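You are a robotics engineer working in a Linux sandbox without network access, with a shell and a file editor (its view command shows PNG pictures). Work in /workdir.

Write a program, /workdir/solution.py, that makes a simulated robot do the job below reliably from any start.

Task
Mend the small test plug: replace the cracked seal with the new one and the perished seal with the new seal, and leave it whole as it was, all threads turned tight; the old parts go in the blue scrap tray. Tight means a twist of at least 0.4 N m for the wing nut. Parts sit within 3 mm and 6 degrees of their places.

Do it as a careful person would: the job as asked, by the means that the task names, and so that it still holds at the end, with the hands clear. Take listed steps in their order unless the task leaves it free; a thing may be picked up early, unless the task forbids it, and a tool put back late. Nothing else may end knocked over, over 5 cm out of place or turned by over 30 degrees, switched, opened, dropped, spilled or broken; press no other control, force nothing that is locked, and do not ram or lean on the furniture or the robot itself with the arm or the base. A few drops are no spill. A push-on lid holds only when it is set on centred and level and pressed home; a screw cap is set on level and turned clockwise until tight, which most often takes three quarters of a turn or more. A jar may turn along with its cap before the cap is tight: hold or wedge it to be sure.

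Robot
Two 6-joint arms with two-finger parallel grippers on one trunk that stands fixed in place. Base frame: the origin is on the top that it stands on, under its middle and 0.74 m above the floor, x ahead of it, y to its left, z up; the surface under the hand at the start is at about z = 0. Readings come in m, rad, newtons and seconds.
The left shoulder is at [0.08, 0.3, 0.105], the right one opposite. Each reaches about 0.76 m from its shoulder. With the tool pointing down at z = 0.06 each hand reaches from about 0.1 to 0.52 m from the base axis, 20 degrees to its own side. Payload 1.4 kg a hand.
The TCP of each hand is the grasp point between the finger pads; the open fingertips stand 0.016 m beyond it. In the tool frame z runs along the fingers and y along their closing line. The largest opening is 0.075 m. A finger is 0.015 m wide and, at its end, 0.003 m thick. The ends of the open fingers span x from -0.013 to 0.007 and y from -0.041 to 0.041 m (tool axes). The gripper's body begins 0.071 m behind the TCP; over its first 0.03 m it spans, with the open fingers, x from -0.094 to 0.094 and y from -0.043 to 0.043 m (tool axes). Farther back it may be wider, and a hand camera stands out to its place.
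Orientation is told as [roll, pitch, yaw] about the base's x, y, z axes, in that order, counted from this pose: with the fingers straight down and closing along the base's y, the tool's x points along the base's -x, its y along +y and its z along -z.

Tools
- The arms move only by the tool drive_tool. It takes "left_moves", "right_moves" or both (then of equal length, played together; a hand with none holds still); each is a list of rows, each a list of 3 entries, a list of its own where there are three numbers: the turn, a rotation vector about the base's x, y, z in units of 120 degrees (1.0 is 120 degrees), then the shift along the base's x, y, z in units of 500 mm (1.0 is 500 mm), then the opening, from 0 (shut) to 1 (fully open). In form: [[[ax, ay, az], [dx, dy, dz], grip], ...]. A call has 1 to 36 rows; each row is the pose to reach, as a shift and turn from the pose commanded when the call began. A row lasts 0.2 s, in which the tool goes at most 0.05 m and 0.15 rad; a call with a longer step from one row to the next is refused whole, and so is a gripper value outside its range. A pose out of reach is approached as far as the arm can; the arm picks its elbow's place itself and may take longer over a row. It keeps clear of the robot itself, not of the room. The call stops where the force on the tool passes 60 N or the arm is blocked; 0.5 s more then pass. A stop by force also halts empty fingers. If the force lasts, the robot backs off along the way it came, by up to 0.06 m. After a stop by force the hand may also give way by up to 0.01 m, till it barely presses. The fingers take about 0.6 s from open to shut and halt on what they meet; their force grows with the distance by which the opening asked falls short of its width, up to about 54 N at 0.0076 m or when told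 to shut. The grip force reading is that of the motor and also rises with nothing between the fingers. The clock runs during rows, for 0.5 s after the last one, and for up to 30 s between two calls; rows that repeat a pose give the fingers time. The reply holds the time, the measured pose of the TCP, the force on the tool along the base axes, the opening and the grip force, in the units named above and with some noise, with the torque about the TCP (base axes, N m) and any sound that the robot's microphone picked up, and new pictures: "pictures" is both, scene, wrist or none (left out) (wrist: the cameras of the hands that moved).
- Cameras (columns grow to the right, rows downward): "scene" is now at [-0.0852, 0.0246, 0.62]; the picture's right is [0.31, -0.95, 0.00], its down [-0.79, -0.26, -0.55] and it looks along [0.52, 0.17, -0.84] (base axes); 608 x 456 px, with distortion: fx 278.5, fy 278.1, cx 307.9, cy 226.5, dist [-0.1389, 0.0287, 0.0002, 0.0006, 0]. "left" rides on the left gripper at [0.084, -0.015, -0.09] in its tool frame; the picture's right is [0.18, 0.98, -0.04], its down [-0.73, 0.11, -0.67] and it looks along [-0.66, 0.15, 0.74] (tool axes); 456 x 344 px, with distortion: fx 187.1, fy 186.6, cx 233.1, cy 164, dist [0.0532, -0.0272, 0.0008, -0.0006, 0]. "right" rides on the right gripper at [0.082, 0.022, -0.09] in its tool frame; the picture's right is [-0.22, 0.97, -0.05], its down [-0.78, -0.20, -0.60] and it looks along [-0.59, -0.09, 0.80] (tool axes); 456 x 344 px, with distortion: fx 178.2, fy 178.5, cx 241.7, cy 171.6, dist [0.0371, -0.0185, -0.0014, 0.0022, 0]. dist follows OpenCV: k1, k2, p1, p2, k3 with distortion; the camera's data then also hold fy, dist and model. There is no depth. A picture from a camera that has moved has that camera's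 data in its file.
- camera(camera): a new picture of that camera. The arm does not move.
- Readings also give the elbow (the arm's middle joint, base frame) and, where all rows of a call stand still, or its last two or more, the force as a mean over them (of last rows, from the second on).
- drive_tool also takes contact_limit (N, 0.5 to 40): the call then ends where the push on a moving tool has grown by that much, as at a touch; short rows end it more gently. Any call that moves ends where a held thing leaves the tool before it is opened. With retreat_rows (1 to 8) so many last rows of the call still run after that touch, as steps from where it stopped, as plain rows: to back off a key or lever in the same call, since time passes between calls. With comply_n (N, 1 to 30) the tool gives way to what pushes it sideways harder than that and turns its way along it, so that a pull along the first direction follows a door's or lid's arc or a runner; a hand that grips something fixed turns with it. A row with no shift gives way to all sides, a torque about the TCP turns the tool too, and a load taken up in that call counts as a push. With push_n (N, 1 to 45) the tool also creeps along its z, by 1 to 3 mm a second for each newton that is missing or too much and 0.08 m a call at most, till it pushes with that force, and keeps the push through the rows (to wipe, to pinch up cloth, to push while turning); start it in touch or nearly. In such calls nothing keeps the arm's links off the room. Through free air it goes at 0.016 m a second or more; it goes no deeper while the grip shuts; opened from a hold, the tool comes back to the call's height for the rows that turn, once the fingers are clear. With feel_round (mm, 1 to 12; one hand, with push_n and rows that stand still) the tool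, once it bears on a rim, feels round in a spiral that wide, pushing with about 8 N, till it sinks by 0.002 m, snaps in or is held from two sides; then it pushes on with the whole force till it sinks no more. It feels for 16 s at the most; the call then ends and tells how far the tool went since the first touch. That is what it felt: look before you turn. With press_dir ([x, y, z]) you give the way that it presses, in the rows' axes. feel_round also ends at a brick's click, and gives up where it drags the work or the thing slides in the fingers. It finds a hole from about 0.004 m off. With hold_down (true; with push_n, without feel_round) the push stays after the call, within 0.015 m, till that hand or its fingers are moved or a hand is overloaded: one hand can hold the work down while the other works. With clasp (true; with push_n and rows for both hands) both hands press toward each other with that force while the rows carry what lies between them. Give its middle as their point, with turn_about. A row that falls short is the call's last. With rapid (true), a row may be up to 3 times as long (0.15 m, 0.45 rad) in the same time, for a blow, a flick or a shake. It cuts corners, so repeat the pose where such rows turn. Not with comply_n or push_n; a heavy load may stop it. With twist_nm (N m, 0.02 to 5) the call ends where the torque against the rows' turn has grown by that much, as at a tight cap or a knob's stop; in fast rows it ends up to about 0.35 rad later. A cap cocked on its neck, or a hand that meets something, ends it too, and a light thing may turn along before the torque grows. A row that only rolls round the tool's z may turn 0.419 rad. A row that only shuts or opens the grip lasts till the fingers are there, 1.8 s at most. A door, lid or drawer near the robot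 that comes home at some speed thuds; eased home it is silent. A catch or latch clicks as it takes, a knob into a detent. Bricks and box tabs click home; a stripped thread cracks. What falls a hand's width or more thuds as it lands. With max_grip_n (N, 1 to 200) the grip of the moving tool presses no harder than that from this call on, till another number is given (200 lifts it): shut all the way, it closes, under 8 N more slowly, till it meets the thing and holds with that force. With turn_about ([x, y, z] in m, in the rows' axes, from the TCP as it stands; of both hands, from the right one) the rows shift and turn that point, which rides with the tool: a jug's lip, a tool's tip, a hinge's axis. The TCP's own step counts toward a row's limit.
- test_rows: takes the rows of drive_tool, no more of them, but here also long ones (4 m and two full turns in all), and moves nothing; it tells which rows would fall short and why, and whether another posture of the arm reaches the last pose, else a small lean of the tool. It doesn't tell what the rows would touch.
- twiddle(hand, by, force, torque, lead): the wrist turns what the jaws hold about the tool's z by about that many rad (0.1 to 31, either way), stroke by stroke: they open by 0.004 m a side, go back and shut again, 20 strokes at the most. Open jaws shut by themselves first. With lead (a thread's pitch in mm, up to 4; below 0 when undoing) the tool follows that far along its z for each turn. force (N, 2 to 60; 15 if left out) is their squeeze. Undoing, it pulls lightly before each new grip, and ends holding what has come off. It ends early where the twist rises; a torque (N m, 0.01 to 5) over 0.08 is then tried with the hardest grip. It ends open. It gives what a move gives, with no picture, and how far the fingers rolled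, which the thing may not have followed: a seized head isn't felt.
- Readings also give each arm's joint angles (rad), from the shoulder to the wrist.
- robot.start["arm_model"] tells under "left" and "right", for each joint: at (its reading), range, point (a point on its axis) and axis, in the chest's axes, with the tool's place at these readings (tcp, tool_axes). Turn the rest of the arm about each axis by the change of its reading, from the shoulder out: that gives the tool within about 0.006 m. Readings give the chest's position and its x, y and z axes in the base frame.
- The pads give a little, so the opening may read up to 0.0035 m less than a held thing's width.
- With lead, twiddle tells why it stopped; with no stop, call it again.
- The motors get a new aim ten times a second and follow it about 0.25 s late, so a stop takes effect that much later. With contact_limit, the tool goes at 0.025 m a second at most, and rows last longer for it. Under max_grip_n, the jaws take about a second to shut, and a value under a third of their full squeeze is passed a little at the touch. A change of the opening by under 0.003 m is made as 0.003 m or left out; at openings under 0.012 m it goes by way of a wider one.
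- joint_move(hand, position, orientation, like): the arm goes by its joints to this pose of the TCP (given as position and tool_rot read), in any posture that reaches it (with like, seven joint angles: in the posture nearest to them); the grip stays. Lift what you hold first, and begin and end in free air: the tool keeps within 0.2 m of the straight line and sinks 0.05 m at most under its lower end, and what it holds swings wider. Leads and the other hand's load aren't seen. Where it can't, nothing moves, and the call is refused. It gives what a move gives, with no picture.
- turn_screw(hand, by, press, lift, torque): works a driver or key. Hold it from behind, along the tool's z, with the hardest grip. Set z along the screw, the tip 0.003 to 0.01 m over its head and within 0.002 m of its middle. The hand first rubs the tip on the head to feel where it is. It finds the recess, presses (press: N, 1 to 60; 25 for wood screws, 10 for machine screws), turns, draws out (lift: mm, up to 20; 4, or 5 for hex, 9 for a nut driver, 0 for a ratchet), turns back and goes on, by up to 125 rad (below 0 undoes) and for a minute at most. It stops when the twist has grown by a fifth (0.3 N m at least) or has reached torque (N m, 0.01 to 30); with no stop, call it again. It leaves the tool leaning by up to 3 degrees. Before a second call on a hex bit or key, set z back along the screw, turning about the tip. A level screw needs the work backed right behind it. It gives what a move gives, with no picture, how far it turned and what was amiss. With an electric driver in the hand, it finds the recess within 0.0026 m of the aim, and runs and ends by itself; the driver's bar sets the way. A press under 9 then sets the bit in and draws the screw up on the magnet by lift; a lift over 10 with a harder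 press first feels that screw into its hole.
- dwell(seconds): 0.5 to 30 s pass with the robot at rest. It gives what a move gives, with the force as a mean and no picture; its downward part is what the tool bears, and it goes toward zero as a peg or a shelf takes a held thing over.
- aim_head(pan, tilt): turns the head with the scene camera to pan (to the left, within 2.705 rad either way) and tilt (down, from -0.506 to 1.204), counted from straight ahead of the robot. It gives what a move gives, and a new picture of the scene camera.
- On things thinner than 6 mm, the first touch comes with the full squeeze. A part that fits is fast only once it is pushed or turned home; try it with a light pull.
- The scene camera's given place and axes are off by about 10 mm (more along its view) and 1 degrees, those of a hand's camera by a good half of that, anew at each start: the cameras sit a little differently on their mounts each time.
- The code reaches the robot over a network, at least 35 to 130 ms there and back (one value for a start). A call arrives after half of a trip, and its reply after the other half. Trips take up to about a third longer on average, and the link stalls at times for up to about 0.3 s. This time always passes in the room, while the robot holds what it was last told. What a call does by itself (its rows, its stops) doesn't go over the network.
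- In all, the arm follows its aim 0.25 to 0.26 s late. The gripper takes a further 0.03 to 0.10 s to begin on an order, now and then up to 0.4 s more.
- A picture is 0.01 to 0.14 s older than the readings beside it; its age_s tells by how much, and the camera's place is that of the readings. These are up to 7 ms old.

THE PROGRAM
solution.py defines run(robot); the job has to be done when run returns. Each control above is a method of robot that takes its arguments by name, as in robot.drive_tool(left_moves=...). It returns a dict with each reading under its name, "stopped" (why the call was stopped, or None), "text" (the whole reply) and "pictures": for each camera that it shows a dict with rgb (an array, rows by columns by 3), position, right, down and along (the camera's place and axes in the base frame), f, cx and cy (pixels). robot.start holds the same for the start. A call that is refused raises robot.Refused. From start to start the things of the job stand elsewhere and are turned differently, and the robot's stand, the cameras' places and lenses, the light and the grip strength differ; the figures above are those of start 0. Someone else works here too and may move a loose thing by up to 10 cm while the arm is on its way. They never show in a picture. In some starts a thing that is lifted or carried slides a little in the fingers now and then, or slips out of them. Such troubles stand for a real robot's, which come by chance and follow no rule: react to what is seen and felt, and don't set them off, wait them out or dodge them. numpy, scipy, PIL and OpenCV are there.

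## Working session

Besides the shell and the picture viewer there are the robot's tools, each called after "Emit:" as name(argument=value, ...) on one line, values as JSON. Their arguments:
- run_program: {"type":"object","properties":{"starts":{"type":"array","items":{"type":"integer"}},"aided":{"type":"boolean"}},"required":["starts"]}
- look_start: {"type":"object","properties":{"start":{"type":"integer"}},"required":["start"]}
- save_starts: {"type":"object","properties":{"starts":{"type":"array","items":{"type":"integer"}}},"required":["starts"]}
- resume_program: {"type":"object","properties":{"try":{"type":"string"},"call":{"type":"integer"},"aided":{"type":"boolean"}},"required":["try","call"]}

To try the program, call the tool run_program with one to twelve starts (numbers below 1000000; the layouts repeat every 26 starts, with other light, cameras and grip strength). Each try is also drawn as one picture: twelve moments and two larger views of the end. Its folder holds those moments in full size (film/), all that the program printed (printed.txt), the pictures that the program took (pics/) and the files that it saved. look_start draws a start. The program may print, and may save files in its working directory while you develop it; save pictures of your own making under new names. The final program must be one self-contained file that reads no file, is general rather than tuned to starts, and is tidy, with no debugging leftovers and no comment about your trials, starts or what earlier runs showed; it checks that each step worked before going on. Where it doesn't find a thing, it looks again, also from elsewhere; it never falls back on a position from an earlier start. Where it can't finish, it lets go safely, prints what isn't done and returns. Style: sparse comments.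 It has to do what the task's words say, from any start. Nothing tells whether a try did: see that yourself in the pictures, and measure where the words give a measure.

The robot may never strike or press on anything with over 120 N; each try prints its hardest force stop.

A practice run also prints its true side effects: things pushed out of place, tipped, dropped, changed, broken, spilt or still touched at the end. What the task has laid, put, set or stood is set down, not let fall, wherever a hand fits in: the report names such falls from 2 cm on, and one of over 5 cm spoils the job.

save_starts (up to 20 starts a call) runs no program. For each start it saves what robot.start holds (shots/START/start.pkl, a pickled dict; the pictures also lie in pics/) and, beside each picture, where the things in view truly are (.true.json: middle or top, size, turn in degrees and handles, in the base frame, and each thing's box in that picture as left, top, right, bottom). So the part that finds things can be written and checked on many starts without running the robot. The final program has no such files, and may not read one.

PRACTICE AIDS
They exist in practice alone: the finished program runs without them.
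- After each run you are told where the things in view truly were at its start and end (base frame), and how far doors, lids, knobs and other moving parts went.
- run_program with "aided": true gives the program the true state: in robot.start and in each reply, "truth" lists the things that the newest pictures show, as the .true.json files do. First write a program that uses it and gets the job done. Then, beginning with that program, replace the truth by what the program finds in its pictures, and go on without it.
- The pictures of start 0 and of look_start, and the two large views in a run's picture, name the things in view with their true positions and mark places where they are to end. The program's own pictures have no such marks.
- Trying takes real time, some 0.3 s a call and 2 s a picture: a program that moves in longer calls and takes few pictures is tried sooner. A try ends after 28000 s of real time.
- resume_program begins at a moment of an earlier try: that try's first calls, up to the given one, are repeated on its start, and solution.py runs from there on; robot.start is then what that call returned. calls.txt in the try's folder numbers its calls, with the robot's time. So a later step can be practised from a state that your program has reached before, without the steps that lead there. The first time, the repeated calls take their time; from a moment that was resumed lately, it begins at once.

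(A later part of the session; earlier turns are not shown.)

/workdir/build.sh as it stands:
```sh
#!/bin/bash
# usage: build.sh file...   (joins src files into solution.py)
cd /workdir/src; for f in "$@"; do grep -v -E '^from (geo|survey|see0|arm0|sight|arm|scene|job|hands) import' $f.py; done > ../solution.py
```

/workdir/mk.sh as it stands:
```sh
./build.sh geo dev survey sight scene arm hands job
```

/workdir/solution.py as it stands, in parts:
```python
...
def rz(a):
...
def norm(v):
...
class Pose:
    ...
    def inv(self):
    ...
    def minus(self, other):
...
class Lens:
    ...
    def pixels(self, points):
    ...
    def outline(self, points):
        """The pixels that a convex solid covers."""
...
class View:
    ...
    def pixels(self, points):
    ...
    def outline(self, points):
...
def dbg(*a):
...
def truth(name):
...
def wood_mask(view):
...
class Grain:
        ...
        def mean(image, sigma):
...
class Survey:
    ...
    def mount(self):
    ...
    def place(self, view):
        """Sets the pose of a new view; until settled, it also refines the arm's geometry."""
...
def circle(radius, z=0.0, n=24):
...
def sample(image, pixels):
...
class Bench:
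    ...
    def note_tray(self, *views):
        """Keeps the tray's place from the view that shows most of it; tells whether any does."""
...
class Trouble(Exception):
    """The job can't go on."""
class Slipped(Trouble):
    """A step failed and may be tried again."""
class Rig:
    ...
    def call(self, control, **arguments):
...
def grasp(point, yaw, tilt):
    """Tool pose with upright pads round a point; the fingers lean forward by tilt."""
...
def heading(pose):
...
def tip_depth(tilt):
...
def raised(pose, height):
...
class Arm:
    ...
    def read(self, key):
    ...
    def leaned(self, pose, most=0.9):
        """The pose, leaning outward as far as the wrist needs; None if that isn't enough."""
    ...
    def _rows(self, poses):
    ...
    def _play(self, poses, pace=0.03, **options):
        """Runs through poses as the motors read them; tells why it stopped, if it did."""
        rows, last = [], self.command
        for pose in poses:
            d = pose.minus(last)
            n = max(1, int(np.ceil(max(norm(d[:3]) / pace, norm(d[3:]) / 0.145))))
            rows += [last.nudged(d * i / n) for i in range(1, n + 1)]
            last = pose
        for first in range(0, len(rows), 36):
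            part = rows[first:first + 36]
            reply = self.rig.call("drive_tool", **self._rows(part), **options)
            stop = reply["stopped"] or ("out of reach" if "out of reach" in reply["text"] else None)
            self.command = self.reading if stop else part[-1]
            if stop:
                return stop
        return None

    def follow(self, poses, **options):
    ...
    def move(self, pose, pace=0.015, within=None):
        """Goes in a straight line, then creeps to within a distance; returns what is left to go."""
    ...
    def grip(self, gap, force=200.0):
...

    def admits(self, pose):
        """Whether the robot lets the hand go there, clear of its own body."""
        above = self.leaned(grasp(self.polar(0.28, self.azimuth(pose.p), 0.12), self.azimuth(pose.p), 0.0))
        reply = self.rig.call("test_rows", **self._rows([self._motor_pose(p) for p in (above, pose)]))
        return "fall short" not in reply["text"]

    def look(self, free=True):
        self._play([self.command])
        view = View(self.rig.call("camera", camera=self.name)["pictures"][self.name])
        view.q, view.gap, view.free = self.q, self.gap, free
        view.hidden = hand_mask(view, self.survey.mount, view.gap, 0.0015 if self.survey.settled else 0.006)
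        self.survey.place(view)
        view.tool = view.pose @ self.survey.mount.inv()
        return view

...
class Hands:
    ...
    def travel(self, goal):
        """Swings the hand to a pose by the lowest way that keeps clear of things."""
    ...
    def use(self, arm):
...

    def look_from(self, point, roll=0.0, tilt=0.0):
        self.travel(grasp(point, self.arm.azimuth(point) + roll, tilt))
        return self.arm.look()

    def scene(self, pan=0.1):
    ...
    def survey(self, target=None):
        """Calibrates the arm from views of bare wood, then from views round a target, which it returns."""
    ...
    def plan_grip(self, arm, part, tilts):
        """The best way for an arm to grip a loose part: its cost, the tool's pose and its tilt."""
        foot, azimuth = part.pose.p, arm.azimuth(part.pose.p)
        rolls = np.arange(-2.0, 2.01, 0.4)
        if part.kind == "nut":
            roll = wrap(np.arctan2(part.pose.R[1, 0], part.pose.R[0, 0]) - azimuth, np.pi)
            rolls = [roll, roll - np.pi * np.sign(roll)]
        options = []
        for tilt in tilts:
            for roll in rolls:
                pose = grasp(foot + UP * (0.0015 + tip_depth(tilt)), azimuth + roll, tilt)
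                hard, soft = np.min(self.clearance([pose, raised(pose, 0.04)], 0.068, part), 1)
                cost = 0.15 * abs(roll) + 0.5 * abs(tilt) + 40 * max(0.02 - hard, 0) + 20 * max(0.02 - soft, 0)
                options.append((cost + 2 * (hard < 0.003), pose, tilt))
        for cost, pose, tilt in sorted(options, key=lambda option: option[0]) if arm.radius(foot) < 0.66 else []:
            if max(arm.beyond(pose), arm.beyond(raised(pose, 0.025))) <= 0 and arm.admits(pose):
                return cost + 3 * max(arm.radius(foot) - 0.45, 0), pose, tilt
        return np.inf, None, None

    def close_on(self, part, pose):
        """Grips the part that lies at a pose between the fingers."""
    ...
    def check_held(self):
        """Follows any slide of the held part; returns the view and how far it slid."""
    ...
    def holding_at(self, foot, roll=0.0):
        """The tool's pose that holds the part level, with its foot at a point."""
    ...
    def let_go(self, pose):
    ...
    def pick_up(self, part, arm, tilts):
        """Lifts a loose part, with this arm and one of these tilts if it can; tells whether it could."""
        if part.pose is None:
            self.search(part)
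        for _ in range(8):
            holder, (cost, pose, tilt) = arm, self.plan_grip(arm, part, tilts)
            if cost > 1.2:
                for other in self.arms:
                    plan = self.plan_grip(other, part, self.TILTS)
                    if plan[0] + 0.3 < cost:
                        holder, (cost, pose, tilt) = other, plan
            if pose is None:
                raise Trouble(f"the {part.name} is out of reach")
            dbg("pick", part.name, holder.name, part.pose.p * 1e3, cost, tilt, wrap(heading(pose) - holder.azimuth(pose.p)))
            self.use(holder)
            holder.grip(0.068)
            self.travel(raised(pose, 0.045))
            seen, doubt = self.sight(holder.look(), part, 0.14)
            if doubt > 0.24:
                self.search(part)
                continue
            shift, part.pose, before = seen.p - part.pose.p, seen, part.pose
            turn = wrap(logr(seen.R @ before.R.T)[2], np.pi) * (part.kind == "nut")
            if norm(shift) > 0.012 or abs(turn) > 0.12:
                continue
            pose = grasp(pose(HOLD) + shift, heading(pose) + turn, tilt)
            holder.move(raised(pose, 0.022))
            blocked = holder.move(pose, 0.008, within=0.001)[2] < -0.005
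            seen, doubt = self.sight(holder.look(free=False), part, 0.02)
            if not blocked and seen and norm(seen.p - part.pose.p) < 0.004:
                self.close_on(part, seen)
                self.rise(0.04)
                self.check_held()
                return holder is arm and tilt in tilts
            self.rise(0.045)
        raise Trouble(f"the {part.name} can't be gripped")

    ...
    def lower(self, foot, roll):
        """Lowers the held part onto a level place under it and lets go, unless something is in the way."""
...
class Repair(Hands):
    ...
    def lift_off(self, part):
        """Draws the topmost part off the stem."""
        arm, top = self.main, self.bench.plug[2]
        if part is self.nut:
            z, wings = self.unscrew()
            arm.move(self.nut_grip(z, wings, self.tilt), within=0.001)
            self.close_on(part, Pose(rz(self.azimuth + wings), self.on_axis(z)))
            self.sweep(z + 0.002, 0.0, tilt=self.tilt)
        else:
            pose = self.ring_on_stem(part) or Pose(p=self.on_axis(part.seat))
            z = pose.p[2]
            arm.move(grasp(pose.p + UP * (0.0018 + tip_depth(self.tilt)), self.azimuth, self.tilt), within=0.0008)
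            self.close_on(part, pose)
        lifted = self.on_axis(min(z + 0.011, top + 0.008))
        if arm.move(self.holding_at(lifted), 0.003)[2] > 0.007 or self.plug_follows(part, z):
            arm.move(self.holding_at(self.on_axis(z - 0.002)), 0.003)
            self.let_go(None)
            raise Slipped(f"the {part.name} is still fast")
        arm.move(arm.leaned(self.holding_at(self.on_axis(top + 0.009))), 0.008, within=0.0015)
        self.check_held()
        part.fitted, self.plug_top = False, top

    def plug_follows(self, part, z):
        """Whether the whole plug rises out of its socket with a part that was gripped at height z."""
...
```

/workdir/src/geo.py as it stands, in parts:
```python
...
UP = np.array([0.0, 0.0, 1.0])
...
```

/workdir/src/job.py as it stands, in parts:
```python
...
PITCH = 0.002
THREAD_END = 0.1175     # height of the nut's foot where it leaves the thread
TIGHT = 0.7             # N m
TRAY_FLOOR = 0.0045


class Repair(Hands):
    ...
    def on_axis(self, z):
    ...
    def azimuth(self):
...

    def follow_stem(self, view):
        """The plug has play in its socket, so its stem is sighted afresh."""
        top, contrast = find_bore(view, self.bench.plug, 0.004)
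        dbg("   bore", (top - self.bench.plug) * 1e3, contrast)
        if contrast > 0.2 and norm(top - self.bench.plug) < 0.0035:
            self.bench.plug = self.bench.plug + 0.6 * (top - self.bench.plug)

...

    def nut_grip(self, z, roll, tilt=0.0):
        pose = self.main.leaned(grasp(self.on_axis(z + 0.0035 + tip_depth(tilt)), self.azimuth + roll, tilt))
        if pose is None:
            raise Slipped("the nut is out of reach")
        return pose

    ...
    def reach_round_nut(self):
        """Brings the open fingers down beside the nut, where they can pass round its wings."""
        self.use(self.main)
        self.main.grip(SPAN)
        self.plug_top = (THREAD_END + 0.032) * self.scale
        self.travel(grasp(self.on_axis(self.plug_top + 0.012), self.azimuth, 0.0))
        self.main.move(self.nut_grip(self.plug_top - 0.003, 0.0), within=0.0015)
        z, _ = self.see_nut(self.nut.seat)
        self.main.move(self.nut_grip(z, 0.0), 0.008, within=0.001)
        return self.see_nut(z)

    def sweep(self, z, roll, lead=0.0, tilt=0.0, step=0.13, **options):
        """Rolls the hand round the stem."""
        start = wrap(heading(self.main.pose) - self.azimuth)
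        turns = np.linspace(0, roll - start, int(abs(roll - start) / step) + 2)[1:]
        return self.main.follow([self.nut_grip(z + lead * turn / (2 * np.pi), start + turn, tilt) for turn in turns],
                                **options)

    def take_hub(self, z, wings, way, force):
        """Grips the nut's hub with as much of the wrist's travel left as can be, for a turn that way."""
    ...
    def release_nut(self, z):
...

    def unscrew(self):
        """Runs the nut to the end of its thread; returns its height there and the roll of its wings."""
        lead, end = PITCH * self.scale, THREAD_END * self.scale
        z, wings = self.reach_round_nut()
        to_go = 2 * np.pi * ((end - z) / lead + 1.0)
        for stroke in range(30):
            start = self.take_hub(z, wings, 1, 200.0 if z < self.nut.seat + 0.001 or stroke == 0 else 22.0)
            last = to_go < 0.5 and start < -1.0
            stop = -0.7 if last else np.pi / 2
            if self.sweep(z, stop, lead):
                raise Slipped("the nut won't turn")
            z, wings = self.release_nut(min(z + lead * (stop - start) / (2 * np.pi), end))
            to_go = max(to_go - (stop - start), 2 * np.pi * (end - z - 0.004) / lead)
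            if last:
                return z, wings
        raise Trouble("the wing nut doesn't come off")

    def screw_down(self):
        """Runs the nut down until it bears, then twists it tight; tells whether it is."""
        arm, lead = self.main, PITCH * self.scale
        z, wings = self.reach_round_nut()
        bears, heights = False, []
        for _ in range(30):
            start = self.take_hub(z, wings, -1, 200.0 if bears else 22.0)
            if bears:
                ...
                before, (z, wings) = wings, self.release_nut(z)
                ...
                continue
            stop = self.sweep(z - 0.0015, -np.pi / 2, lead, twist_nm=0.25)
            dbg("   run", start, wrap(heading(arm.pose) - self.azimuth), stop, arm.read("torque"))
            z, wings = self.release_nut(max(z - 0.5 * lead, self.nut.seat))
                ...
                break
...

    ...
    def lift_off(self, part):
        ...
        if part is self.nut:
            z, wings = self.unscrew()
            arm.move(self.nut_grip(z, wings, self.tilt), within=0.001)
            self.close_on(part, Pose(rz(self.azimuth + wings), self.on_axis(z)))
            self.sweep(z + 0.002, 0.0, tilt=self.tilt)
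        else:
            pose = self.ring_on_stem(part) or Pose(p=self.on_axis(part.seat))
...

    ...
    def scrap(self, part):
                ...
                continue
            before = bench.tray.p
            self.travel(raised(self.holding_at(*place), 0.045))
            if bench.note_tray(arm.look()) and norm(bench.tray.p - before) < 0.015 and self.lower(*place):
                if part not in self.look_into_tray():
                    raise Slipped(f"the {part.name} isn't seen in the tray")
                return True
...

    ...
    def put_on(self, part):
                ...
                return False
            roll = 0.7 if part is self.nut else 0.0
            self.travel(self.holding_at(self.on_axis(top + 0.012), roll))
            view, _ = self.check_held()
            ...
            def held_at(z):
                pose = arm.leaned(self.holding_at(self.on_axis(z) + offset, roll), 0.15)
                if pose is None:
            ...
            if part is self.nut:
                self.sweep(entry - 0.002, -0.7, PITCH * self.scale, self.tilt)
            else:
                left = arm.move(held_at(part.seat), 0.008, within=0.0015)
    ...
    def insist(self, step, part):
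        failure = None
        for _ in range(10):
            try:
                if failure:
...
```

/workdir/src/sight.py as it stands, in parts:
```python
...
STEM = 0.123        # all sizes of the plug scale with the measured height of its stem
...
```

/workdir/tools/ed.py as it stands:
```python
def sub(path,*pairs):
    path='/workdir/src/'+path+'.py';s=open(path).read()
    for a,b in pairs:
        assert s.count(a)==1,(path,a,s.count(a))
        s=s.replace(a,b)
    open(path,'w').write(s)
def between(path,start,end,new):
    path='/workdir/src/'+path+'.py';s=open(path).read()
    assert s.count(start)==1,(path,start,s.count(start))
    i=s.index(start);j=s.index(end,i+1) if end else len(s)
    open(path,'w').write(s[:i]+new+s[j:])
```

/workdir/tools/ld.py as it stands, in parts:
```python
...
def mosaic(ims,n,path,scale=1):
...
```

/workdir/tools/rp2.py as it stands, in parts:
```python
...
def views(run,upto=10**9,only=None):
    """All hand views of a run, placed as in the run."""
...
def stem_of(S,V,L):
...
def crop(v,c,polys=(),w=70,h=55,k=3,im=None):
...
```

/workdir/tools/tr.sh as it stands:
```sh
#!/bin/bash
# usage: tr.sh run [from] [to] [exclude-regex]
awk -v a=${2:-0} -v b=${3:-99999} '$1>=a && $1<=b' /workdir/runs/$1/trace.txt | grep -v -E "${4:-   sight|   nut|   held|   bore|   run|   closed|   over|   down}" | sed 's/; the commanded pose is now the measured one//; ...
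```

```bash
cd /workdir && python - <<'EOF'
import sys;sys.path.insert(0,'tools')
from ed import *
sub('job',('''    def nut_grip(self, z, roll, tilt=0.0):
        pose = self.main.leaned(grasp(self.on_axis(z + 0.0035 + tip_depth(tilt)), self.azimuth + roll, tilt))
''','''    def nut_grip(self, z, roll):
        pose = self.main.leaned(grasp(self.on_axis(z + 0.0035 + tip_depth(self.tilt)), self.azimuth + roll, self.tilt))
'''),
("def sweep(self, z, roll, lead=0.0, tilt=0.0, step=0.13, **options):","def sweep(self, z, roll, lead=0.0, step=0.13, **options):"),
('''        return self.main.follow([self.nut_grip(z + lead * turn / (2 * np.pi), start + turn, tilt) for turn in turns],
                                **options)
''','''        poses = [self.nut_grip(z + lead * turn / (2 * np.pi), start + turn) for turn in turns]
        return self.main.follow(poses, **options)
'''),
("self.travel(grasp(self.on_axis(self.plug_top + 0.012), self.azimuth, 0.0))","self.travel(grasp(self.on_axis(self.plug_top + 0.012), self.azimuth, self.tilt))"),
('''            z, wings = self.unscrew()
            arm.move(self.nut_grip(z, wings, self.tilt), within=0.001)
            self.close_on(part, Pose(rz(self.azimuth + wings), self.on_axis(z)))
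            self.sweep(z + 0.002, 0.0, tilt=self.tilt)
''','''            z = self.unscrew()
'''),
("            roll = 0.7 if part is self.nut else 0.0\n",""),
("self.travel(self.holding_at(self.on_axis(top + 0.012), roll))","self.travel(self.holding_at(self.on_axis(top + 0.012)))"),
("self.holding_at(self.on_axis(z) + offset, roll), 0.15)","self.holding_at(self.on_axis(z) + offset), 0.15)"),
('''                self.sweep(entry - 0.002, -0.7, PITCH * self.scale, self.tilt)
''','''                for roll in (np.pi / 2, -np.pi / 2):
                    self.sweep(THREAD_END * self.scale - PRESS, roll)
'''),
("TRAY_FLOOR = 0.0045\n","PRESS = 0.006           # aiming this much too low keeps a loose nut down on the stem\nTRAY_FLOOR = 0.0045\n"),
('''            stop = self.sweep(z - 0.0015, -np.pi / 2, lead, twist_nm=0.25)
''','''            stop = self.sweep(z - self.press(z), -np.pi / 2, lead, twist_nm=0.25)
'''),
('''            before = bench.tray.p
            self.travel(raised(self.holding_at(*place), 0.045))
            if bench.note_tray(arm.look()) and norm(bench.tray.p - before) < 0.015 and self.lower(*place):
''','''            self.travel(raised(self.holding_at(*place), 0.045))
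            view = self.look()
            if sample(wood_mask(view), view.pixels(place[0] + circle(0.036, 0.02))).mean() < 0.15 and self.lower(*place):
'''))
between('job','    def unscrew(self):','    def screw_down','''    def press(self, z):
        return PRESS if z > (THREAD_END - 0.005) * self.scale else 0.001

    def unscrew(self):
        """Runs the nut off its thread and keeps hold of it; returns its height."""
        arm, lead, end = self.main, PITCH * self.scale, THREAD_END * self.scale
        z, wings = self.reach_round_nut()
        to_go = 2 * np.pi * ((end - z) / lead + 1.0)
        for stroke in range(30):
            start = self.take_hub(z, wings, 1, 200.0 if z < self.nut.seat + 0.001 or stroke == 0 else 22.0)
            in_hand = arm.pose.inv() @ Pose(rz(self.azimuth + wings), self.on_axis(z))
            if self.sweep(z - self.press(z), np.pi / 2, lead):
                raise Slipped("the nut won't turn")
            turned = np.pi / 2 - start
            z, to_go = min(z + lead * turned / (2 * np.pi), end), to_go - turned
            dbg("   run", z * 1e3, ((arm.pose @ in_hand).p - self.on_axis(z)) * 1e3, to_go, truth("wing nut"))
            if to_go < 0.5 or (z > end - 0.003 and (arm.pose @ in_hand).p[2] > z + 0.002):
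                self.sweep(z - PRESS, 0.0)
                self.close_on(self.nut, Pose(rz(heading(arm.pose) + wings - start), self.on_axis(z)))
                return z
            z, wings = self.release_nut(z)
            to_go = max(to_go, 2 * np.pi * (end - z - 0.004) / lead)
        raise Trouble("the wing nut doesn't come off")

''')
between('arm','        for first in range(0, len(rows), 36):','    def follow','''        while rows:
            reply = self.rig.call("drive_tool", **self._rows(rows[:36]), **options)
            stop = reply["stopped"] or ("out of reach" if "out of reach" in reply["text"] else None)
            self.command, done = rows[:36][-1], 36
            if stop:
                self.command = self.reading
                if "left the tool" not in stop:
                    return stop
                # A light grip sets this stop off as well; the next look at the fingers tells.
                done = 1 + int(np.argmin([norm(row.minus(self.command) * [5, 5, 5, 1, 1, 1]) for row in rows[:36]]))
                done = min(done, max(len(rows) - 1, 1))
            rows = rows[done:]
        return None

''')
sub('arm',('''    def admits(self, pose):
        """Whether the robot lets the hand go there, clear of its own body."""
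''','''    def admits(self, pose, waiting=False):
        """Whether the robot lets the hand go there, clear of its own body; a waiting arm gets room later."""
'''),
('''        return "fall short" not in reply["text"]
''','''        return "fall short" not in reply["text"] or (waiting and "other arm" in reply["text"])
'''),
('''    def look(self, free=True):''','''    def look(self, free=True, load=None):'''),
('''        self.survey.place(view)
''','''        if load is not None:
            view.hidden |= view.lens.outline(self.survey.mount.inv()(load))
        self.survey.place(view)
'''))
sub('hands',('''    def look_from(self, point, roll=0.0, tilt=0.0):
        self.travel(grasp(point, self.arm.azimuth(point) + roll, tilt))
        return self.arm.look()
''','''    def look(self):
        """A view past whatever the hand holds."""
        load = self.in_hand(np.vstack([circle(0.031, z) for z in (-0.002, self.held.height + 0.002)])) if self.held else None
        return self.arm.look(load=load)

    def look_from(self, point, roll=0.0, tilt=0.0):
        self.travel(grasp(point, self.arm.azimuth(point) + roll, tilt))
        return self.look()
'''),
("<= 0 and arm.admits(pose):\n                return cost","<= 0 and arm.admits(pose, arm is not self.arm):\n                return cost"),
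('''            self.use(holder)
            holder.grip(0.068)
''','''            if holder is not self.arm:
                self.use(holder)
                continue
            holder.grip(0.068)
'''),("        for _ in range(8):\n            holder,","        for _ in range(10):\n            holder,"))
EOF
grep -n "self.sweep(z - PRESS, 0.0)" -B3 -A3 src/job.py >/dev/null; bash mk.sh && python -c "import ast;ast.parse(open('solution.py').read())"
```

```text
(no output)
```

```bash
cd /workdir && python - <<'EOF'
import sys;sys.path.insert(0,'tools')
from ed import *
sub('job',("                self.sweep(z - PRESS, 0.0)\n",""))
between('job','        lifted = self.on_axis(min(','        self.check_held()\n        part.fitted, self.plug_top','''        roll = heading(arm.pose @ self.in_hand) - self.azimuth
        down, part_way, off = (arm.leaned(self.holding_at(self.on_axis(height), roll))
                               for height in (z - PRESS, min(z + 0.011, top + 0.008), top + 0.009))
        if arm.move(part_way, 0.003)[2] > 0.008 or self.plug_follows(part, z):
            arm.move(down, 0.003)
            self.let_go(None)
            raise Slipped(f"the {part.name} is still fast")
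        arm.move(off, 0.008, within=0.0015)
''')
EOF
bash mk.sh && python -c "import ast;ast.parse(open('solution.py').read())"
```

```text
(no output)
```

Emit:
run_program(starts=[1,4,8,15], aided=true)

```text
start 1: the program ran to its end; ended at 713 s after 449 calls; force stops 0; side effects: none; picture: runs/013_start1/film.png
truly, at the start (base frame, m): new seal middle [0.213, 0.065, 0.007]; yellow spacer middle [0.351, -0.013, 0.082], turned -85.0 degrees; new seal middle [0.264, -0.287, 0.007]; pressure plate middle [0.351, -0.013, 0.106], turned -85.0 degrees; wing nut middle [0.351, -0.013, 0.128], turned -85.0 degrees; cracked seal middle [0.351, -0.013, 0.07]; perished seal middle [0.351, -0.013, 0.094]; blue scrap tray inside top [0.286, 0.266, 0.004], turned -42.0 degrees; blue scrap tray middle [0.286, 0.266, 0.016], turned -42.0 degrees; test plug body middle [0.351, -0.013, 0.081], turned -85.0 degrees; leaflet middle [0.602, 0.013, 0.13], turned -104.0 degrees
truly, at the end (base frame, m): new seal middle [0.213, 0.065, 0.007]; yellow spacer middle [0.35, -0.013, 0.083], turned -76.0 degrees; new seal middle [0.264, -0.287, 0.007]; pressure plate middle [0.358, -0.146, 0.005], turned -67.0 degrees; wing nut middle [0.223, -0.048, 0.017], turned -121.0 degrees; cracked seal middle [0.351, -0.011, 0.07]; perished seal middle [0.149, 0.005, 0.007]; blue scrap tray inside top [0.286, 0.266, 0.004], turned -42.0 degrees; blue scrap tray middle [0.286, 0.266, 0.016], turned -42.0 degrees; test plug body middle [0.35, -0.013, 0.081], turned -85.0 degrees; leaflet middle [0.602, 0.013, 0.13], turned -104.0 degrees
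Stopped: the perished seal can't be gripped. Not done: scrap the perished seal, lay aside the yellow spacer, scrap the cracked seal, put on the lower new seal, put on the yellow spacer, put on the upper new seal, put on the pressure plate, put on the wing nut, tighten the wing nut.

start 4: the program ran to its end; ended at 1139 s after 886 calls; force stops 0; side effects: none; picture: runs/013_start4/film.png
truly, at the start (base frame, m): new seal middle [0.463, 0.063, -0.004]; yellow spacer middle [0.385, 0.042, 0.063], turned -96.0 degrees; new seal middle [0.176, -0.215, -0.004]; pressure plate middle [0.385, 0.042, 0.085], turned -96.0 degrees; wing nut middle [0.385, 0.042, 0.104], turned -96.0 degrees; cracked seal middle [0.385, 0.042, 0.053]; perished seal middle [0.385, 0.042, 0.074]; blue scrap tray inside top [0.361, 0.349, -0.006], turned -99.0 degrees; blue scrap tray middle [0.361, 0.349, 0.006], turned -99.0 degrees; test plug body middle [0.385, 0.042, 0.063], turned -96.0 degrees; leaflet middle [0.663, -0.017, 0.134], turned -96.0 degrees
truly, at the end (base frame, m): new seal middle [0.384, 0.043, 0.074]; yellow spacer middle [0.384, 0.042, 0.063], turned -62.0 degrees; new seal middle [0.383, 0.042, 0.053]; pressure plate middle [0.385, 0.042, 0.085], turned -45.0 degrees; wing nut middle [0.385, 0.042, 0.104], turned 123.0 degrees; cracked seal middle [0.355, 0.307, 0.0]; perished seal middle [0.367, 0.379, 0.0]; blue scrap tray inside top [0.361, 0.349, -0.006], turned -99.0 degrees; blue scrap tray middle [0.361, 0.349, 0.006], turned -99.0 degrees; test plug body middle [0.385, 0.042, 0.063], turned -96.0 degrees
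The plug is mended and tight, and the old seals are in the scrap tray.

start 8: the program ran to its end; ended at 1128 s after 854 calls; force stops 0; side effects: none; picture: runs/013_start8/film.png
truly, at the start (base frame, m): new seal middle [0.119, 0.059, 0.005]; yellow spacer middle [0.344, -0.061, 0.07], turned -175.0 degrees; new seal middle [0.343, 0.052, 0.005]; pressure plate middle [0.344, -0.061, 0.091], turned -175.0 degrees; wing nut middle [0.344, -0.061, 0.111], turned -175.0 degrees; cracked seal middle [0.344, -0.061, 0.06]; perished seal middle [0.344, -0.061, 0.081]; blue scrap tray inside top [0.583, 0.009, 0.003], turned -140.0 degrees; leaflet middle [0.377, -0.35, 0.124], turned -174.0 degrees; test plug body middle [0.344, -0.061, 0.07], turned -175.0 degrees; blue scrap tray middle [0.583, 0.009, 0.014], turned -140.0 degrees
truly, at the end (base frame, m): new seal middle [0.345, -0.06, 0.081]; yellow spacer middle [0.344, -0.061, 0.07], turned -102.0 degrees; new seal middle [0.342, -0.061, 0.06]; pressure plate middle [0.344, -0.061, 0.091], turned -129.0 degrees; wing nut middle [0.344, -0.061, 0.111], turned -165.0 degrees; cracked seal middle [0.61, 0.039, 0.009]; perished seal middle [0.557, 0.004, 0.009]; blue scrap tray inside top [0.588, 0.027, 0.003], turned -140.0 degrees; leaflet middle [0.377, -0.35, 0.124], turned -174.0 degrees; test plug body middle [0.344, -0.061, 0.07], turned -178.0 degrees
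The plug is mended and tight, and the old seals are in the scrap tray.

start 15: the program ran to its end; ended at 1111 s after 795 calls; force stops 0; side effects: none; picture: runs/013_start15/film.png
truly, at the start (base frame, m): new seal middle [0.139, 0.259, -0.003]; yellow spacer middle [0.318, 0.131, 0.064], turned -137.0 degrees; new seal middle [0.456, 0.187, -0.003]; pressure plate middle [0.318, 0.131, 0.085], turned -137.0 degrees; wing nut middle [0.318, 0.131, 0.105], turned -137.0 degrees; cracked seal middle [0.318, 0.132, 0.053]; perished seal middle [0.318, 0.132, 0.074]; blue scrap tray inside top [0.536, 0.299, -0.005], turned -104.0 degrees; blue scrap tray middle [0.536, 0.299, 0.006], turned -104.0 degrees; test plug body middle [0.318, 0.131, 0.063], turned -137.0 degrees; leaflet middle [0.496, -0.048, 0.115], turned -135.0 degrees
truly, at the end (base frame, m): new seal middle [0.319, 0.13, 0.053]; yellow spacer middle [0.318, 0.131, 0.064], turned -86.0 degrees; new seal middle [0.316, 0.131, 0.074]; pressure plate middle [0.318, 0.131, 0.085], turned -71.0 degrees; wing nut middle [0.318, 0.131, 0.105], turned 55.0 degrees; cracked seal middle [0.548, 0.335, 0.001]; perished seal middle [0.519, 0.265, 0.001]; blue scrap tray inside top [0.534, 0.296, -0.005], turned -104.0 degrees; test plug body middle [0.318, 0.131, 0.063], turned -139.0 degrees; blue scrap tray middle [0.534, 0.296, 0.006], turned -104.0 degrees; leaflet middle [0.496, -0.048, 0.115], turned -135.0 degrees
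The plug is mended and tight, and the old seals are in the scrap tray.
```

```bash
cd /workdir; tools/tr.sh 013_start1 190 400 "   held|   bore|   closed|   nut|test_rows"; tools/tr.sh 013_start8 200 900 "   sight|   nut|   held|   bore|   run|   closed|   over|   down|test_rows|left the tool|on stem|follows"
```

```text
191 run 123.884 [-1.97 -2.12 1.32] 3.917 [([0.348, -0.015, 0.143], 135.0, 2)]
204 run 123.884 [-0.12 0.68 2.97] 0.748 [([0.349, -0.013, 0.145], -45.0, 5)]
210 follows wing nut 8.383 0.518 0.346
214 spot [220. -52. 0.] 0.27
218 SLID 1.481
225 sight wing nut [222.4 -48.63 0. ] 0.91 nut 0.917 -0.246
225 STEP lay_aside pressure plate
229 on stem pressure plate [0.61 0.41 0.52 0.36] 0 new seal [-0.45 0.68]
236 follows pressure plate 10.491 1.128 -0.008
239 spot [ 360. -148. 0.] 0.27
248 sight pressure plate [ 356.5 -146.5 0. ] 0.661 plate 1.0 -0.246
248 STEP scrap perished seal
252 on stem perished seal [0.61 0.43 0.58 0.37] 0 old seal [0.22 1.05]
256 >> drive_tool stopped in row 2 (right hand): the held thing left the tool
262 follows perished seal 9.568 1.157 0.179
265 spot [148. 4. 0.] 0.405
275 sight perished seal [148.5 4. 0. ] 0.622 old seal 1.0 -0.249
276 pick perished seal left [148.5 4. 0. ] 0.0 0.0 -0.0
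304 survey left [0.18 0.06 0. ] [ 0.95 -1.56 -8.49 -0.36 0.03 -0.31 0. 0.25 0.54 4.03 0.92 -1.29 -5.18 -0.04 -0.84] [0, 183, 296, 369, 308, 461, 672, 465, 482] 2
305 pick perished seal left [148.5 4. 0. ] 0.0 0.0 -0.0
309 sight perished seal [130.5 7.75 0. ] 0.554 spacer 0.958 0.36
312 sight perished seal [130.75 7. 0. ] 0.569 spacer 1.0 0.33
   (+17)
321 pick perished seal left [162. 12.75 0. ] 0.152 0.0 -0.0
325 sight perished seal [131. 7.5 0. ] 0.57 spacer 0.965 0.342
328 sight perished seal [575.75 -35.75 0. ] 0.555 new seal 0.0 0.906
   (+20)
337 pick perished seal left [161.75 12.25 0. ] 0.128 0.0 -0.0
341 sight perished seal [131. 7.5 0. ] 0.567 spacer 1.0 0.347
344 sight perished seal [130.5 7.25 0. ] 0.56 spacer 1.0 0.362
   (+18)
353 pick perished seal left [162. 12.5 0. ] 0.142 0.0 -0.0
357 sight perished seal [130.5 7.5 0. ] 0.565 spacer 0.996 0.352
360 sight perished seal [576.75 -36.25 0. ] 0.555 new seal 0.0 0.907
   (+13)
369 pick perished seal left [162. 12.75 0. ] 0.152 0.0 -0.0
373 sight perished seal [131. 7.5 0. ] 0.566 spacer 1.0 0.35
376 sight perished seal [575.25 -36.25 0. ] 0.556 new seal 0.0 0.905
   (+20)
385 pick perished seal left [162. 12.5 0. ] 0.142 0.0 -0.0
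389 sight perished seal [131. 7.75 0. ] 0.556 spacer 1.0 0.37
392 sight perished seal [576.75 -36.5 0. ] 0.556 new seal 0.0 0.906
218 spot [224. -96. 0.] 0.27
222 SLID 2.438
231 STEP lay_aside pressure plate
247 spot [248. 28. 0.] 0.27
257 STEP scrap perished seal
274 SLID 1.221
277 in tray [594.33 19.79 0. ] [161.5 117.62] [] [([0.583, 0.009, 0.014], -140.0, 0)]
278 tray [-48. 8. 4.5] 0.5 1.219
292 in tray [587.76 23.91 0. ] [162.25 119.88] [array([555.51, -2.84, 4.5 ])] [([0.576, 0.013, 0.014], -140.0, 0)]
292 STEP lay_aside yellow spacer
311 spot [ 280. -172. 0.] 0.321
320 STEP scrap cracked seal
341 in tray [588.93 24.47 0. ] [162.25 119.88] [array([555.43, -2.78, 4.5 ])] [([0.576, 0.013, 0.014], -140.0, 0)]
344 in tray [587.78 23.81 0. ] [162.25 119.88] [array([555.53, -2.94, 4.5 ])] [([0.576, 0.013, 0.014], -140.0, 0)]
347 in tray [589.04 25.48 0. ] [162.25 119.88] [array([555.54, -2.77, 4.5 ])] [([0.576, 0.013, 0.014], -140.0, 0)]
350 in tray [590.51 25.58 0. ] [162.25 119.88] [array([555.26, -2.92, 4.5 ])] [([0.576, 0.013, 0.014], -140.0, 0)]
350 spot [168. -24. 0.] 0.376
354 SLID 1.296
361 pick cracked seal right [167.25 -24.75 0. ] 0.184 0.3 -0.0
377 SLID 1.341
380 in tray [586.35 22.46 0. ] [162.25 119.88] [array([555.35, -2.79, 4.5 ])] [([0.576, 0.013, 0.014], -140.0, 0)]
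381 tray [-48. 24. 4.5] 0.0 2.929
393 in tray [590.89 26.52 0. ] [162.25 119.88] [array([560.64, 0.77, 4.5 ])] [([0.581, 0.017, 0.014], -140.0, 0)]
394 tray [-48. 24. 4.5] 0.0 2.975
406 in tray [598.53 32.73 0. ] [162.25 119.88] [array([563.03, 3.98, 4.5 ])] [([0.586, 0.02, 0.014], -140.0, 0)]
409 in tray [596.21 30.73 0. ] [162.25 119.88] [array([563.21, 3.98, 4.5 ])] [([0.586, 0.02, 0.014], -140.0, 0)]
409 spot [168. -24. 0.] 0.376
423 pick cracked seal right [165.5 -26.75 0. ] 0.21 0.3 0.405
442 in tray [596.02 30.33 0. ] [162.25 119.88] [array([563.52, 3.83, 4.5 ])] [([0.586, 0.02, 0.014], -140.0, 0)]
445 in tray [601.43 33.68 0. ] [162.25 119.88] [array([563.43, 3.68, 4.5 ])] [([0.586, 0.02, 0.014], -140.0, 0)]
448 in tray [598.03 31.82 0. ] [162.25 119.88] [array([563.53, 3.82, 4.5 ])] [([0.586, 0.02, 0.014], -140.0, 0)]
451 in tray [598.05 31.91 0. ] [162.25 119.88] [array([563.55, 3.66, 4.5 ])] [([0.586, 0.02, 0.014], -140.0, 0)]
451 spot [168. -24. 0.] 0.376
461 pick cracked seal left [167. -24.75 0. ] 0.15 0.3 -0.0
489 survey left [0.3 0.18 0. ] [ 1.93 0.06 -0.6 0.13 0.2 -0.27 0. 0.04 0.36 -2.03 0.19 1.69 0.77 -0.07 -0.77] [0, 198, 307, 443, 446, 571, 758, 580, 612] 2
490 pick cracked seal left [167. -24.75 0. ] 0.15 0.3 -0.0
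505 SLID 2.001
508 in tray [589.71 18.16 0. ] [164.13 117.62] [array([559.21, -4.34, 4.5 ])] [([0.586, 0.02, 0.014], -140.0, 0)]
509 tray [32. 0. 4.5] 0.5 0.795
523 in tray [592.95 25.56 0. ] [164.13 116.87] [array([561.7 , 2.06, 4.5 ]), array([614.95, 37.81, 4.5 ])] [([0.588, 0.027, 0.014], -140.0, 0)]
523 STEP put_on lower new seal
524 pick lower new seal right [358.5 56. 0. ] 0.395 0.12 -0.401
526 pick lower new seal right [358.5 56. 0. ] 0.395 0.12 -0.401
552 entered [0.64 0.04 2.97] 0.674 [([0.119, 0.059, 0.005], None, None), ([0.343, -0.062, 0.103], None, None)] [([0.344, -0.061, 0.07], -174.0, 0)]
560 STEP put_on yellow spacer
561 pick yellow spacer right [ 280. -172.5 0. ] 0.12 0.12 -0.402
590 entered [-0.93 0.43 0.49] 0.527 [([0.344, -0.061, 0.105], -95.0, 0)] [([0.344, -0.062, 0.07], -176.0, 0)]
598 STEP put_on upper new seal
599 pick upper new seal right [131.75 63. 0. ] 0.06 0.12 -0.0
624 entered [-0.69 -0.99 0.31] 0.405 [([0.344, -0.06, 0.106], None, None), ([0.342, -0.061, 0.06], None, None)] [([0.344, -0.061, 0.07], -176.0, 0)]
633 STEP put_on pressure plate
634 pick pressure plate right [245.75 27.75 0. ] 0.06 0.12 -0.0
661 entered [0.14 0.97 1.15] 0.464 [([0.343, -0.061, 0.104], -116.0, 1)] [([0.344, -0.061, 0.07], -176.0, 0)]
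669 STEP put_on wing nut
670 pick wing nut right [222.75 -96.87 0. ] 0.06 0.12 -0.002
696 SLID 2.143
696 entered [-0.37 0.61 0.28] 2.143 [([0.344, -0.061, 0.12], -141.0, 0)] [([0.344, -0.061, 0.07], -176.0, 0)]
701 STEP tighten wing nut
827 >> drive_tool stopped in row 17 (right hand): the torque grew by the amount asked
836 >> drive_tool stopped in row 31 (right hand): the torque grew by the amount asked
836 tighten -0.244 -0.886 stopped in row 31 (right hand): the torque grew by the amount asked [-0.02 0.09 0.07]
845 >> drive_tool stopped in row 24 (right hand): the torque grew by the amount asked
845 tighten -0.413 -0.886 stopped in row 24 (right hand): the torque grew by the amount asked [0.04 0.05 0.06]
```

```bash
cd /workdir && for s in 1 4 8 15; do grep -E "^[0-9]+    run [0-9]{2,3}\.[0-9]+ \[" runs/013_start$s/trace.txt | tail -6 | sed 's/  */ /g' | cut -c1-100; grep "follows wing" runs/013_start$s/trace.txt; done; cat > /tmp/b.py <<'EOF'
import sys;sys.path.insert(0,'/workdir/tools')
from rp2 import *
L=load('013_start1');h='right'
cmd=np.array(L[0][2][h+'_position'])
for n,(name,kw,o,_) in enumerate(L[:211]):
    if h+'_moves' in kw:
        cmd=cmd+np.array(kw[h+'_moves'][-1][1])*.5
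        if o['stopped']: cmd=np.array(o[h+'_position'])
        if n>184: print(n,len(kw[h+'_moves']),(cmd-o[h+'_position'])*1e3,o[h+'_position'],o[h+'_finger_gap'],o[h+'_ft_force'])
EOF
python /tmp/b.py
```

```text
153 run 120.975 [-0.05 -1. -1.07] 16.629 [([0.35, -0.014, 0.138], 134.0, 0)]
161 run 122.04 [-1.5 -1.65 -0.07] 13.454 [([0.349, -0.015, 0.14], -45.0, 1)]
172 run 123.483 [-1.07 -1.84 -0.43] 10.273 [([0.349, -0.014, 0.141], 135.0, 1)]
180 run 123.884 [-0.94 -2.8 0.42] 7.104 [([0.348, -0.015, 0.142], -46.0, 2)]
191 run 123.884 [-1.97 -2.12 1.32] 3.917 [([0.348, -0.015, 0.143], 135.0, 2)]
204 run 123.884 [-0.12 0.68 2.97] 0.748 [([0.349, -0.013, 0.145], -45.0, 5)]
210    follows wing nut 8.383 0.518 0.346
174 run 108.455 [-0.02 -0.11 0.03] 14.89 [([0.385, 0.042, 0.114], -132.0, 0)]
187 run 109.403 [-0.83 -0.74 -1.5 ] 11.739 [([0.385, 0.042, 0.115], 47.0, 0)]
197 run 110.354 [0.08 0.49 0.1 ] 8.58 [([0.385, 0.042, 0.115], -133.0, 1)]
209 run 111.045 [-0.81 -0.75 -1.91] 5.402 [([0.385, 0.042, 0.115], 49.0, 0)]
223 run 111.045 [-0.55 -0.57 -0.21] 2.267 [([0.385, 0.042, 0.115], -132.0, 0)]
238 run 111.045 [-1.24 -0.25 -0.89] -0.877 [([0.385, 0.042, 0.115], 48.0, 1)]
244    follows wing nut 7.924 0.441 0.379
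150 run 106.816 [-1.12 0.47 -1.2 ] 15.172 [([0.344, -0.061, 0.12], 127.0, 0)]
162 run 107.756 [ 0.03 -0.22 -0.05] 11.998 [([0.344, -0.061, 0.12], -52.0, 1)]
175 run 108.69 [-1.26 1.17 -0.52] 8.843 [([0.344, -0.061, 0.12], 128.0, 0)]
184 run 109.26 [ 0.2 -1.07 -0.35] 5.692 [([0.344, -0.061, 0.12], -53.0, 1)]
195 run 109.26 [-0.1 0.2 0.08] 2.523 [([0.344, -0.061, 0.12], 128.0, 1)]
207 run 109.26 [-0.52 1.33 -0.47] -0.624 [([0.344, -0.061, 0.12], -52.0, 0)]
213    follows wing nut 7.472 0.5 0.372
134 run 108.243 [ 0.33 0.27 -0.65] 13.962 [([0.318, 0.131, 0.114], -126.0, 0)]
144 run 109.195 [-0.5 0.4 -1.07] 10.783 [([0.318, 0.131, 0.115], 54.0, 0)]
153 run 110.148 [-0.15 0.84 -0.6 ] 7.602 [([0.318, 0.132, 0.116], -125.0, 1)]
163 run 110.543 [ 0.67 -0.37 -0.73] 4.435 [([0.318, 0.131, 0.115], 54.0, 0)]
172 run 110.543 [-0.61 -0.52 0.04] 1.247 [([0.318, 0.131, 0.115], -124.0, 0)]
183 run 110.543 [-0.53 0. -0.34] -1.89 [([0.318, 0.131, 0.115], 55.0, 0)]
189    follows wing nut 12.124 0.467 0.347
185 1 [-0.13  0.07  1.08] [0.3526, -0.0187, 0.1466] 0.0751 [0.1, -0.6, -0.7]
187 25 [-0.25 -1.14  2.71] [0.3511, -0.0125, 0.1451] 0.0751 [-3.7, -2.9, -2.5]
188 1 [-0.25 -1.24  2.51] [0.3511, -0.0124, 0.1453] 0.0751 [-0.8, -0.5, -1.1]
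189 1 [-0.95 -0.65  2.56] [0.3511, -0.0138, 0.146] 0.0751 [-0.9, -1.5, -2.5]
190 2 [-0.65 -0.05  1.36] [0.3508, -0.0144, 0.1472] 0.0313 [-0.3, -0.1, 0.9]
191 25 [ 2.96  0.61 -4.66] [0.3489, -0.0199, 0.1482] 0.0308 [2.6, 2.1, 5.2]
192 2 [ 2.96  0.91 -4.46] [0.3489, -0.0202, 0.148] 0.0748 [-0.1, -0.1, 0.2]
193 1 [0.68 0.25 0.04] [0.3511, -0.0197, 0.1484] 0.0748 [0.2, -0.7, 0.2]
194 1 [-0.16 -0.38 -0.4 ] [0.3527, -0.0178, 0.1467] 0.0748 [-0.5, -0.4, -0.5]
195 1 [-0.16 -0.28 -0.4 ] [0.3527, -0.0179, 0.1467] 0.0748 [-0.2, 0.6, 0.9]
197 25 [-0.11 -2.08  2.72] [0.351, -0.0111, 0.1437] 0.0748 [0.6, 0.5, 0.3]
198 1 [-0.51 -1.68  2.72] [0.3514, -0.0115, 0.1437] 0.0748 [0.8, 0.6, 0.2]
199 1 [-1.21 -2.3   2.11] [0.3511, -0.0125, 0.1465] 0.0748 [0.8, 0.9, 0.5]
200 1 [ 0.07 -0.62  1.59] [0.3491, -0.0149, 0.1467] 0.0748 [2.9, 2.3, 1.3]
201 1 [1.24 0.72 1.58] [0.349, -0.0148, 0.1462] 0.0748 [-0.9, -0.4, 0.0]
202 1 [-0.19 -0.13  0.33] [0.3516, -0.0126, 0.1474] 0.0748 [2.6, 2.5, 1.4]
203 2 [ 1.11  0.57 -0.67] [0.3503, -0.0133, 0.1484] 0.0313 [-0.6, 0.9, 1.9]
204 25 [ 1.85  0.63 -8.4 ] [0.3513, -0.0182, 0.1511] 0.0311 [2.7, 1.8, 5.2]
205 2 [ 1.95  0.63 -8.1 ] [0.3512, -0.0182, 0.1508] 0.0311 [-0.5, -0.9, 2.9]
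206 1 [ 1.95  0.63 -8.1 ] [0.3512, -0.0182, 0.1508] 0.0311 [0.2, -0.5, 2.2]
208 7 [-1.09  0.05  3.77] [0.3534, -0.0186, 0.1594] 0.0311 [3.2, 2.9, 1.8]
209 1 [-0.69  0.35  3.67] [0.353, -0.0189, 0.1595] 0.0311 [1.6, 1.5, -0.4]
```

```bash
cd /workdir && cat > tools/turns.py <<'EOF'
import sys;sys.path.insert(0,'/workdir/tools')
from ld import *
for run in sys.argv[1:]:
    L=load(run);tot=0;last=None;out=[];z0=None
    body=[t for t in L[0][2]['truth'] if t['name']=='test plug body'][0]
    for n,(name,kw,o,_) in enumerate(L):
        t=[t for t in o.get('truth',[]) if t['name']=='wing nut']
        if not t: continue
        t=t[0]
        if last is None: last=t['yaw'];z0=t['centre'][2];c0=t['centre'];f0=t['foot_top_z'][0]
        if t['centre'][2]-z0>.02 or abs(t['centre'][0]-c0[0])>.01: break
        d=(t['yaw']-last+60)%360-60;tot+=d;last=t['yaw']
        if d>60 and tot<8.6*360: out.append(f"{tot/360:.1f}:{(t['centre'][2]-z0)*1e3:.0f}")
    print(run,'stem above foot',round((body['foot_top_z'][1]-f0)*1e3),*out[1::2][:4],'|',*out[8:])
EOF
python tools/turns.py 010_start0 011_start1 012_start1 013_start1/ 011_start2 011_start3 011_start4 011_start5 011_start6 013_start8 013_start15 2>&1 | tail -12
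```

```text
010_start0 stem above foot 20 1.1:3 2.0:5 3.0:7 4.0:9 | 4.5:10 5.0:11 5.5:12 6.0:13 6.5:14 7.0:15 7.5:15
011_start1 stem above foot 19 1.1:3 2.1:5 3.1:7 4.1:9 | 4.6:11 5.1:11 5.6:13 6.1:14 6.6:15 7.1:18 7.6:17
012_start1 stem above foot 19 1.1:3 2.1:5 3.1:7 4.1:9 | 4.6:10 5.1:11 5.6:12 6.1:13 6.6:15 7.1:18
Traceback (most recent call last):
  File "/workdir/tools/turns.py", line 4, in <module>
    L=load(run);tot=0;last=None;out=[];z0=None
  File "/workdir/tools/ld.py", line 5, in load
    with open(d+'/log.pkl','rb') as f:
         ~~~~^^^^^^^^^^^^^^^^^^^
NotADirectoryError: [Errno 20] Not a directory: '/workdir/runs/013_start1/calls.txt/log.pkl'
```

```bash
cd /workdir && python tools/turns.py 013_start1 011_start2 012_start2 011_start3 011_start4 013_start4 011_start5 011_start6 013_start8 013_start15 2>&1 | tail -12; du -sh runs; df -h /workdir | tail -1
```

```text
013_start1 stem above foot 19 1.1:3 2.1:5 3.1:8 4.1:9 | 4.6:10 5.1:12 5.6:13 6.1:14 6.6:15 7.1:17
011_start2 stem above foot 18 1.0:2 2.0:4 3.0:5 4.0:7 | 4.5:8 5.0:9 5.5:10 6.0:11 6.5:11 7.0:11 7.5:11 8.0:11 8.5:11
012_start2 stem above foot 18 1.0:2 2.0:4 3.0:5 4.0:7 | 4.5:8 5.0:9 5.5:10 6.0:11 6.5:11 7.0:11 7.5:11
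011_start3 stem above foot 18 0.9:2 1.9:4 2.9:6 3.9:8 | 4.4:9 4.9:10 5.4:11 5.9:12 6.4:13 6.9:14 7.4:15 7.9:15 8.4:15
011_start4 stem above foot 18 0.9:2 1.9:4 2.9:6 3.9:8 | 4.4:9 4.9:10 5.4:11 5.9:11 6.4:11 6.9:11 7.4:11 7.9:11 8.4:11
013_start4 stem above foot 18 0.9:2 1.9:4 2.9:6 3.9:8 | 4.4:9 4.9:10 5.4:11 5.9:11 6.4:11 6.9:11 7.4:11
011_start5 stem above foot 17 1.1:2 2.1:4 3.1:6 4.1:8 | 4.6:9 5.1:10 5.6:10 6.1:10 6.6:10 7.1:10 7.6:10 8.1:10 8.6:10
011_start6 stem above foot 18 1.0:2 2.0:4 3.0:6 4.0:8 | 4.5:9 5.0:10 5.5:11 6.0:12 6.5:13 7.0:13 7.5:13 8.0:13 8.5:13
013_start8 stem above foot 17 0.8:1 1.8:3 2.8:5 3.8:7 | 4.3:8 4.8:9 5.3:9 5.8:9 6.3:9 6.8:9 7.3:9
013_start15 stem above foot 18 1.0:1 2.0:3 3.0:5 4.0:7 | 4.5:8 5.0:9 5.5:10 6.0:11 6.5:10 7.0:10 7.5:10
1.5G	runs
/dev/vda        252G  3.3G   78G   5% /
```

```bash
cd /workdir && cat > /tmp/b.py <<'EOF'
import sys;sys.path.insert(0,'/workdir/tools')
from rp2 import *
ims=[]
for run in ('010_start0','013_start8'):
    L,S,V=views(run,700,only=range(200,700));top,h=stem_of(S,V,L);sc=top[2]/STEM;f=top*[1,1,0]
    c=[(v.pose.p[2]/norm((v.pose.p-f)[:2])+3*norm(v.pose.p-f),n) for n,v in V.items() if v.h==h and (np.abs(v.pixels(f+UP*.03)-[228,130])<[180,90]).all() and not v.hidden[tuple(v.pixels(f+UP*.03).astype(int)[::-1])]]
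    for _,n in sorted(c)[:4:3]:
        v=V[n];ims+=[crop(v,v.pixels(f+UP*.04),[],w=50,h=50,k=4,im=(255*(v.rgb/255.)**.6).astype(np.uint8))]
        ims+=[crop(v,v.pixels(f+UP*.04),[(f+circle(.02,z*sc),(0,255,0)) for z in (.029,.045,.06)],w=50,h=50,k=4,im=(255*(v.rgb/255.)**.6).astype(np.uint8))]
mosaic(ims,4,'/workdir/view/a.png')
EOF
python /tmp/b.py
```

```text
stem (array([0.32, 0.15, 0.13]), 5.821714410979912) [318.34 151.59 111.56] 0.9351008986961155
stem (array([ 0.35, -0.06,  0.11]), 5.796161961100658) [353.74 -56.67  96.88] 0.5998666638778619
```

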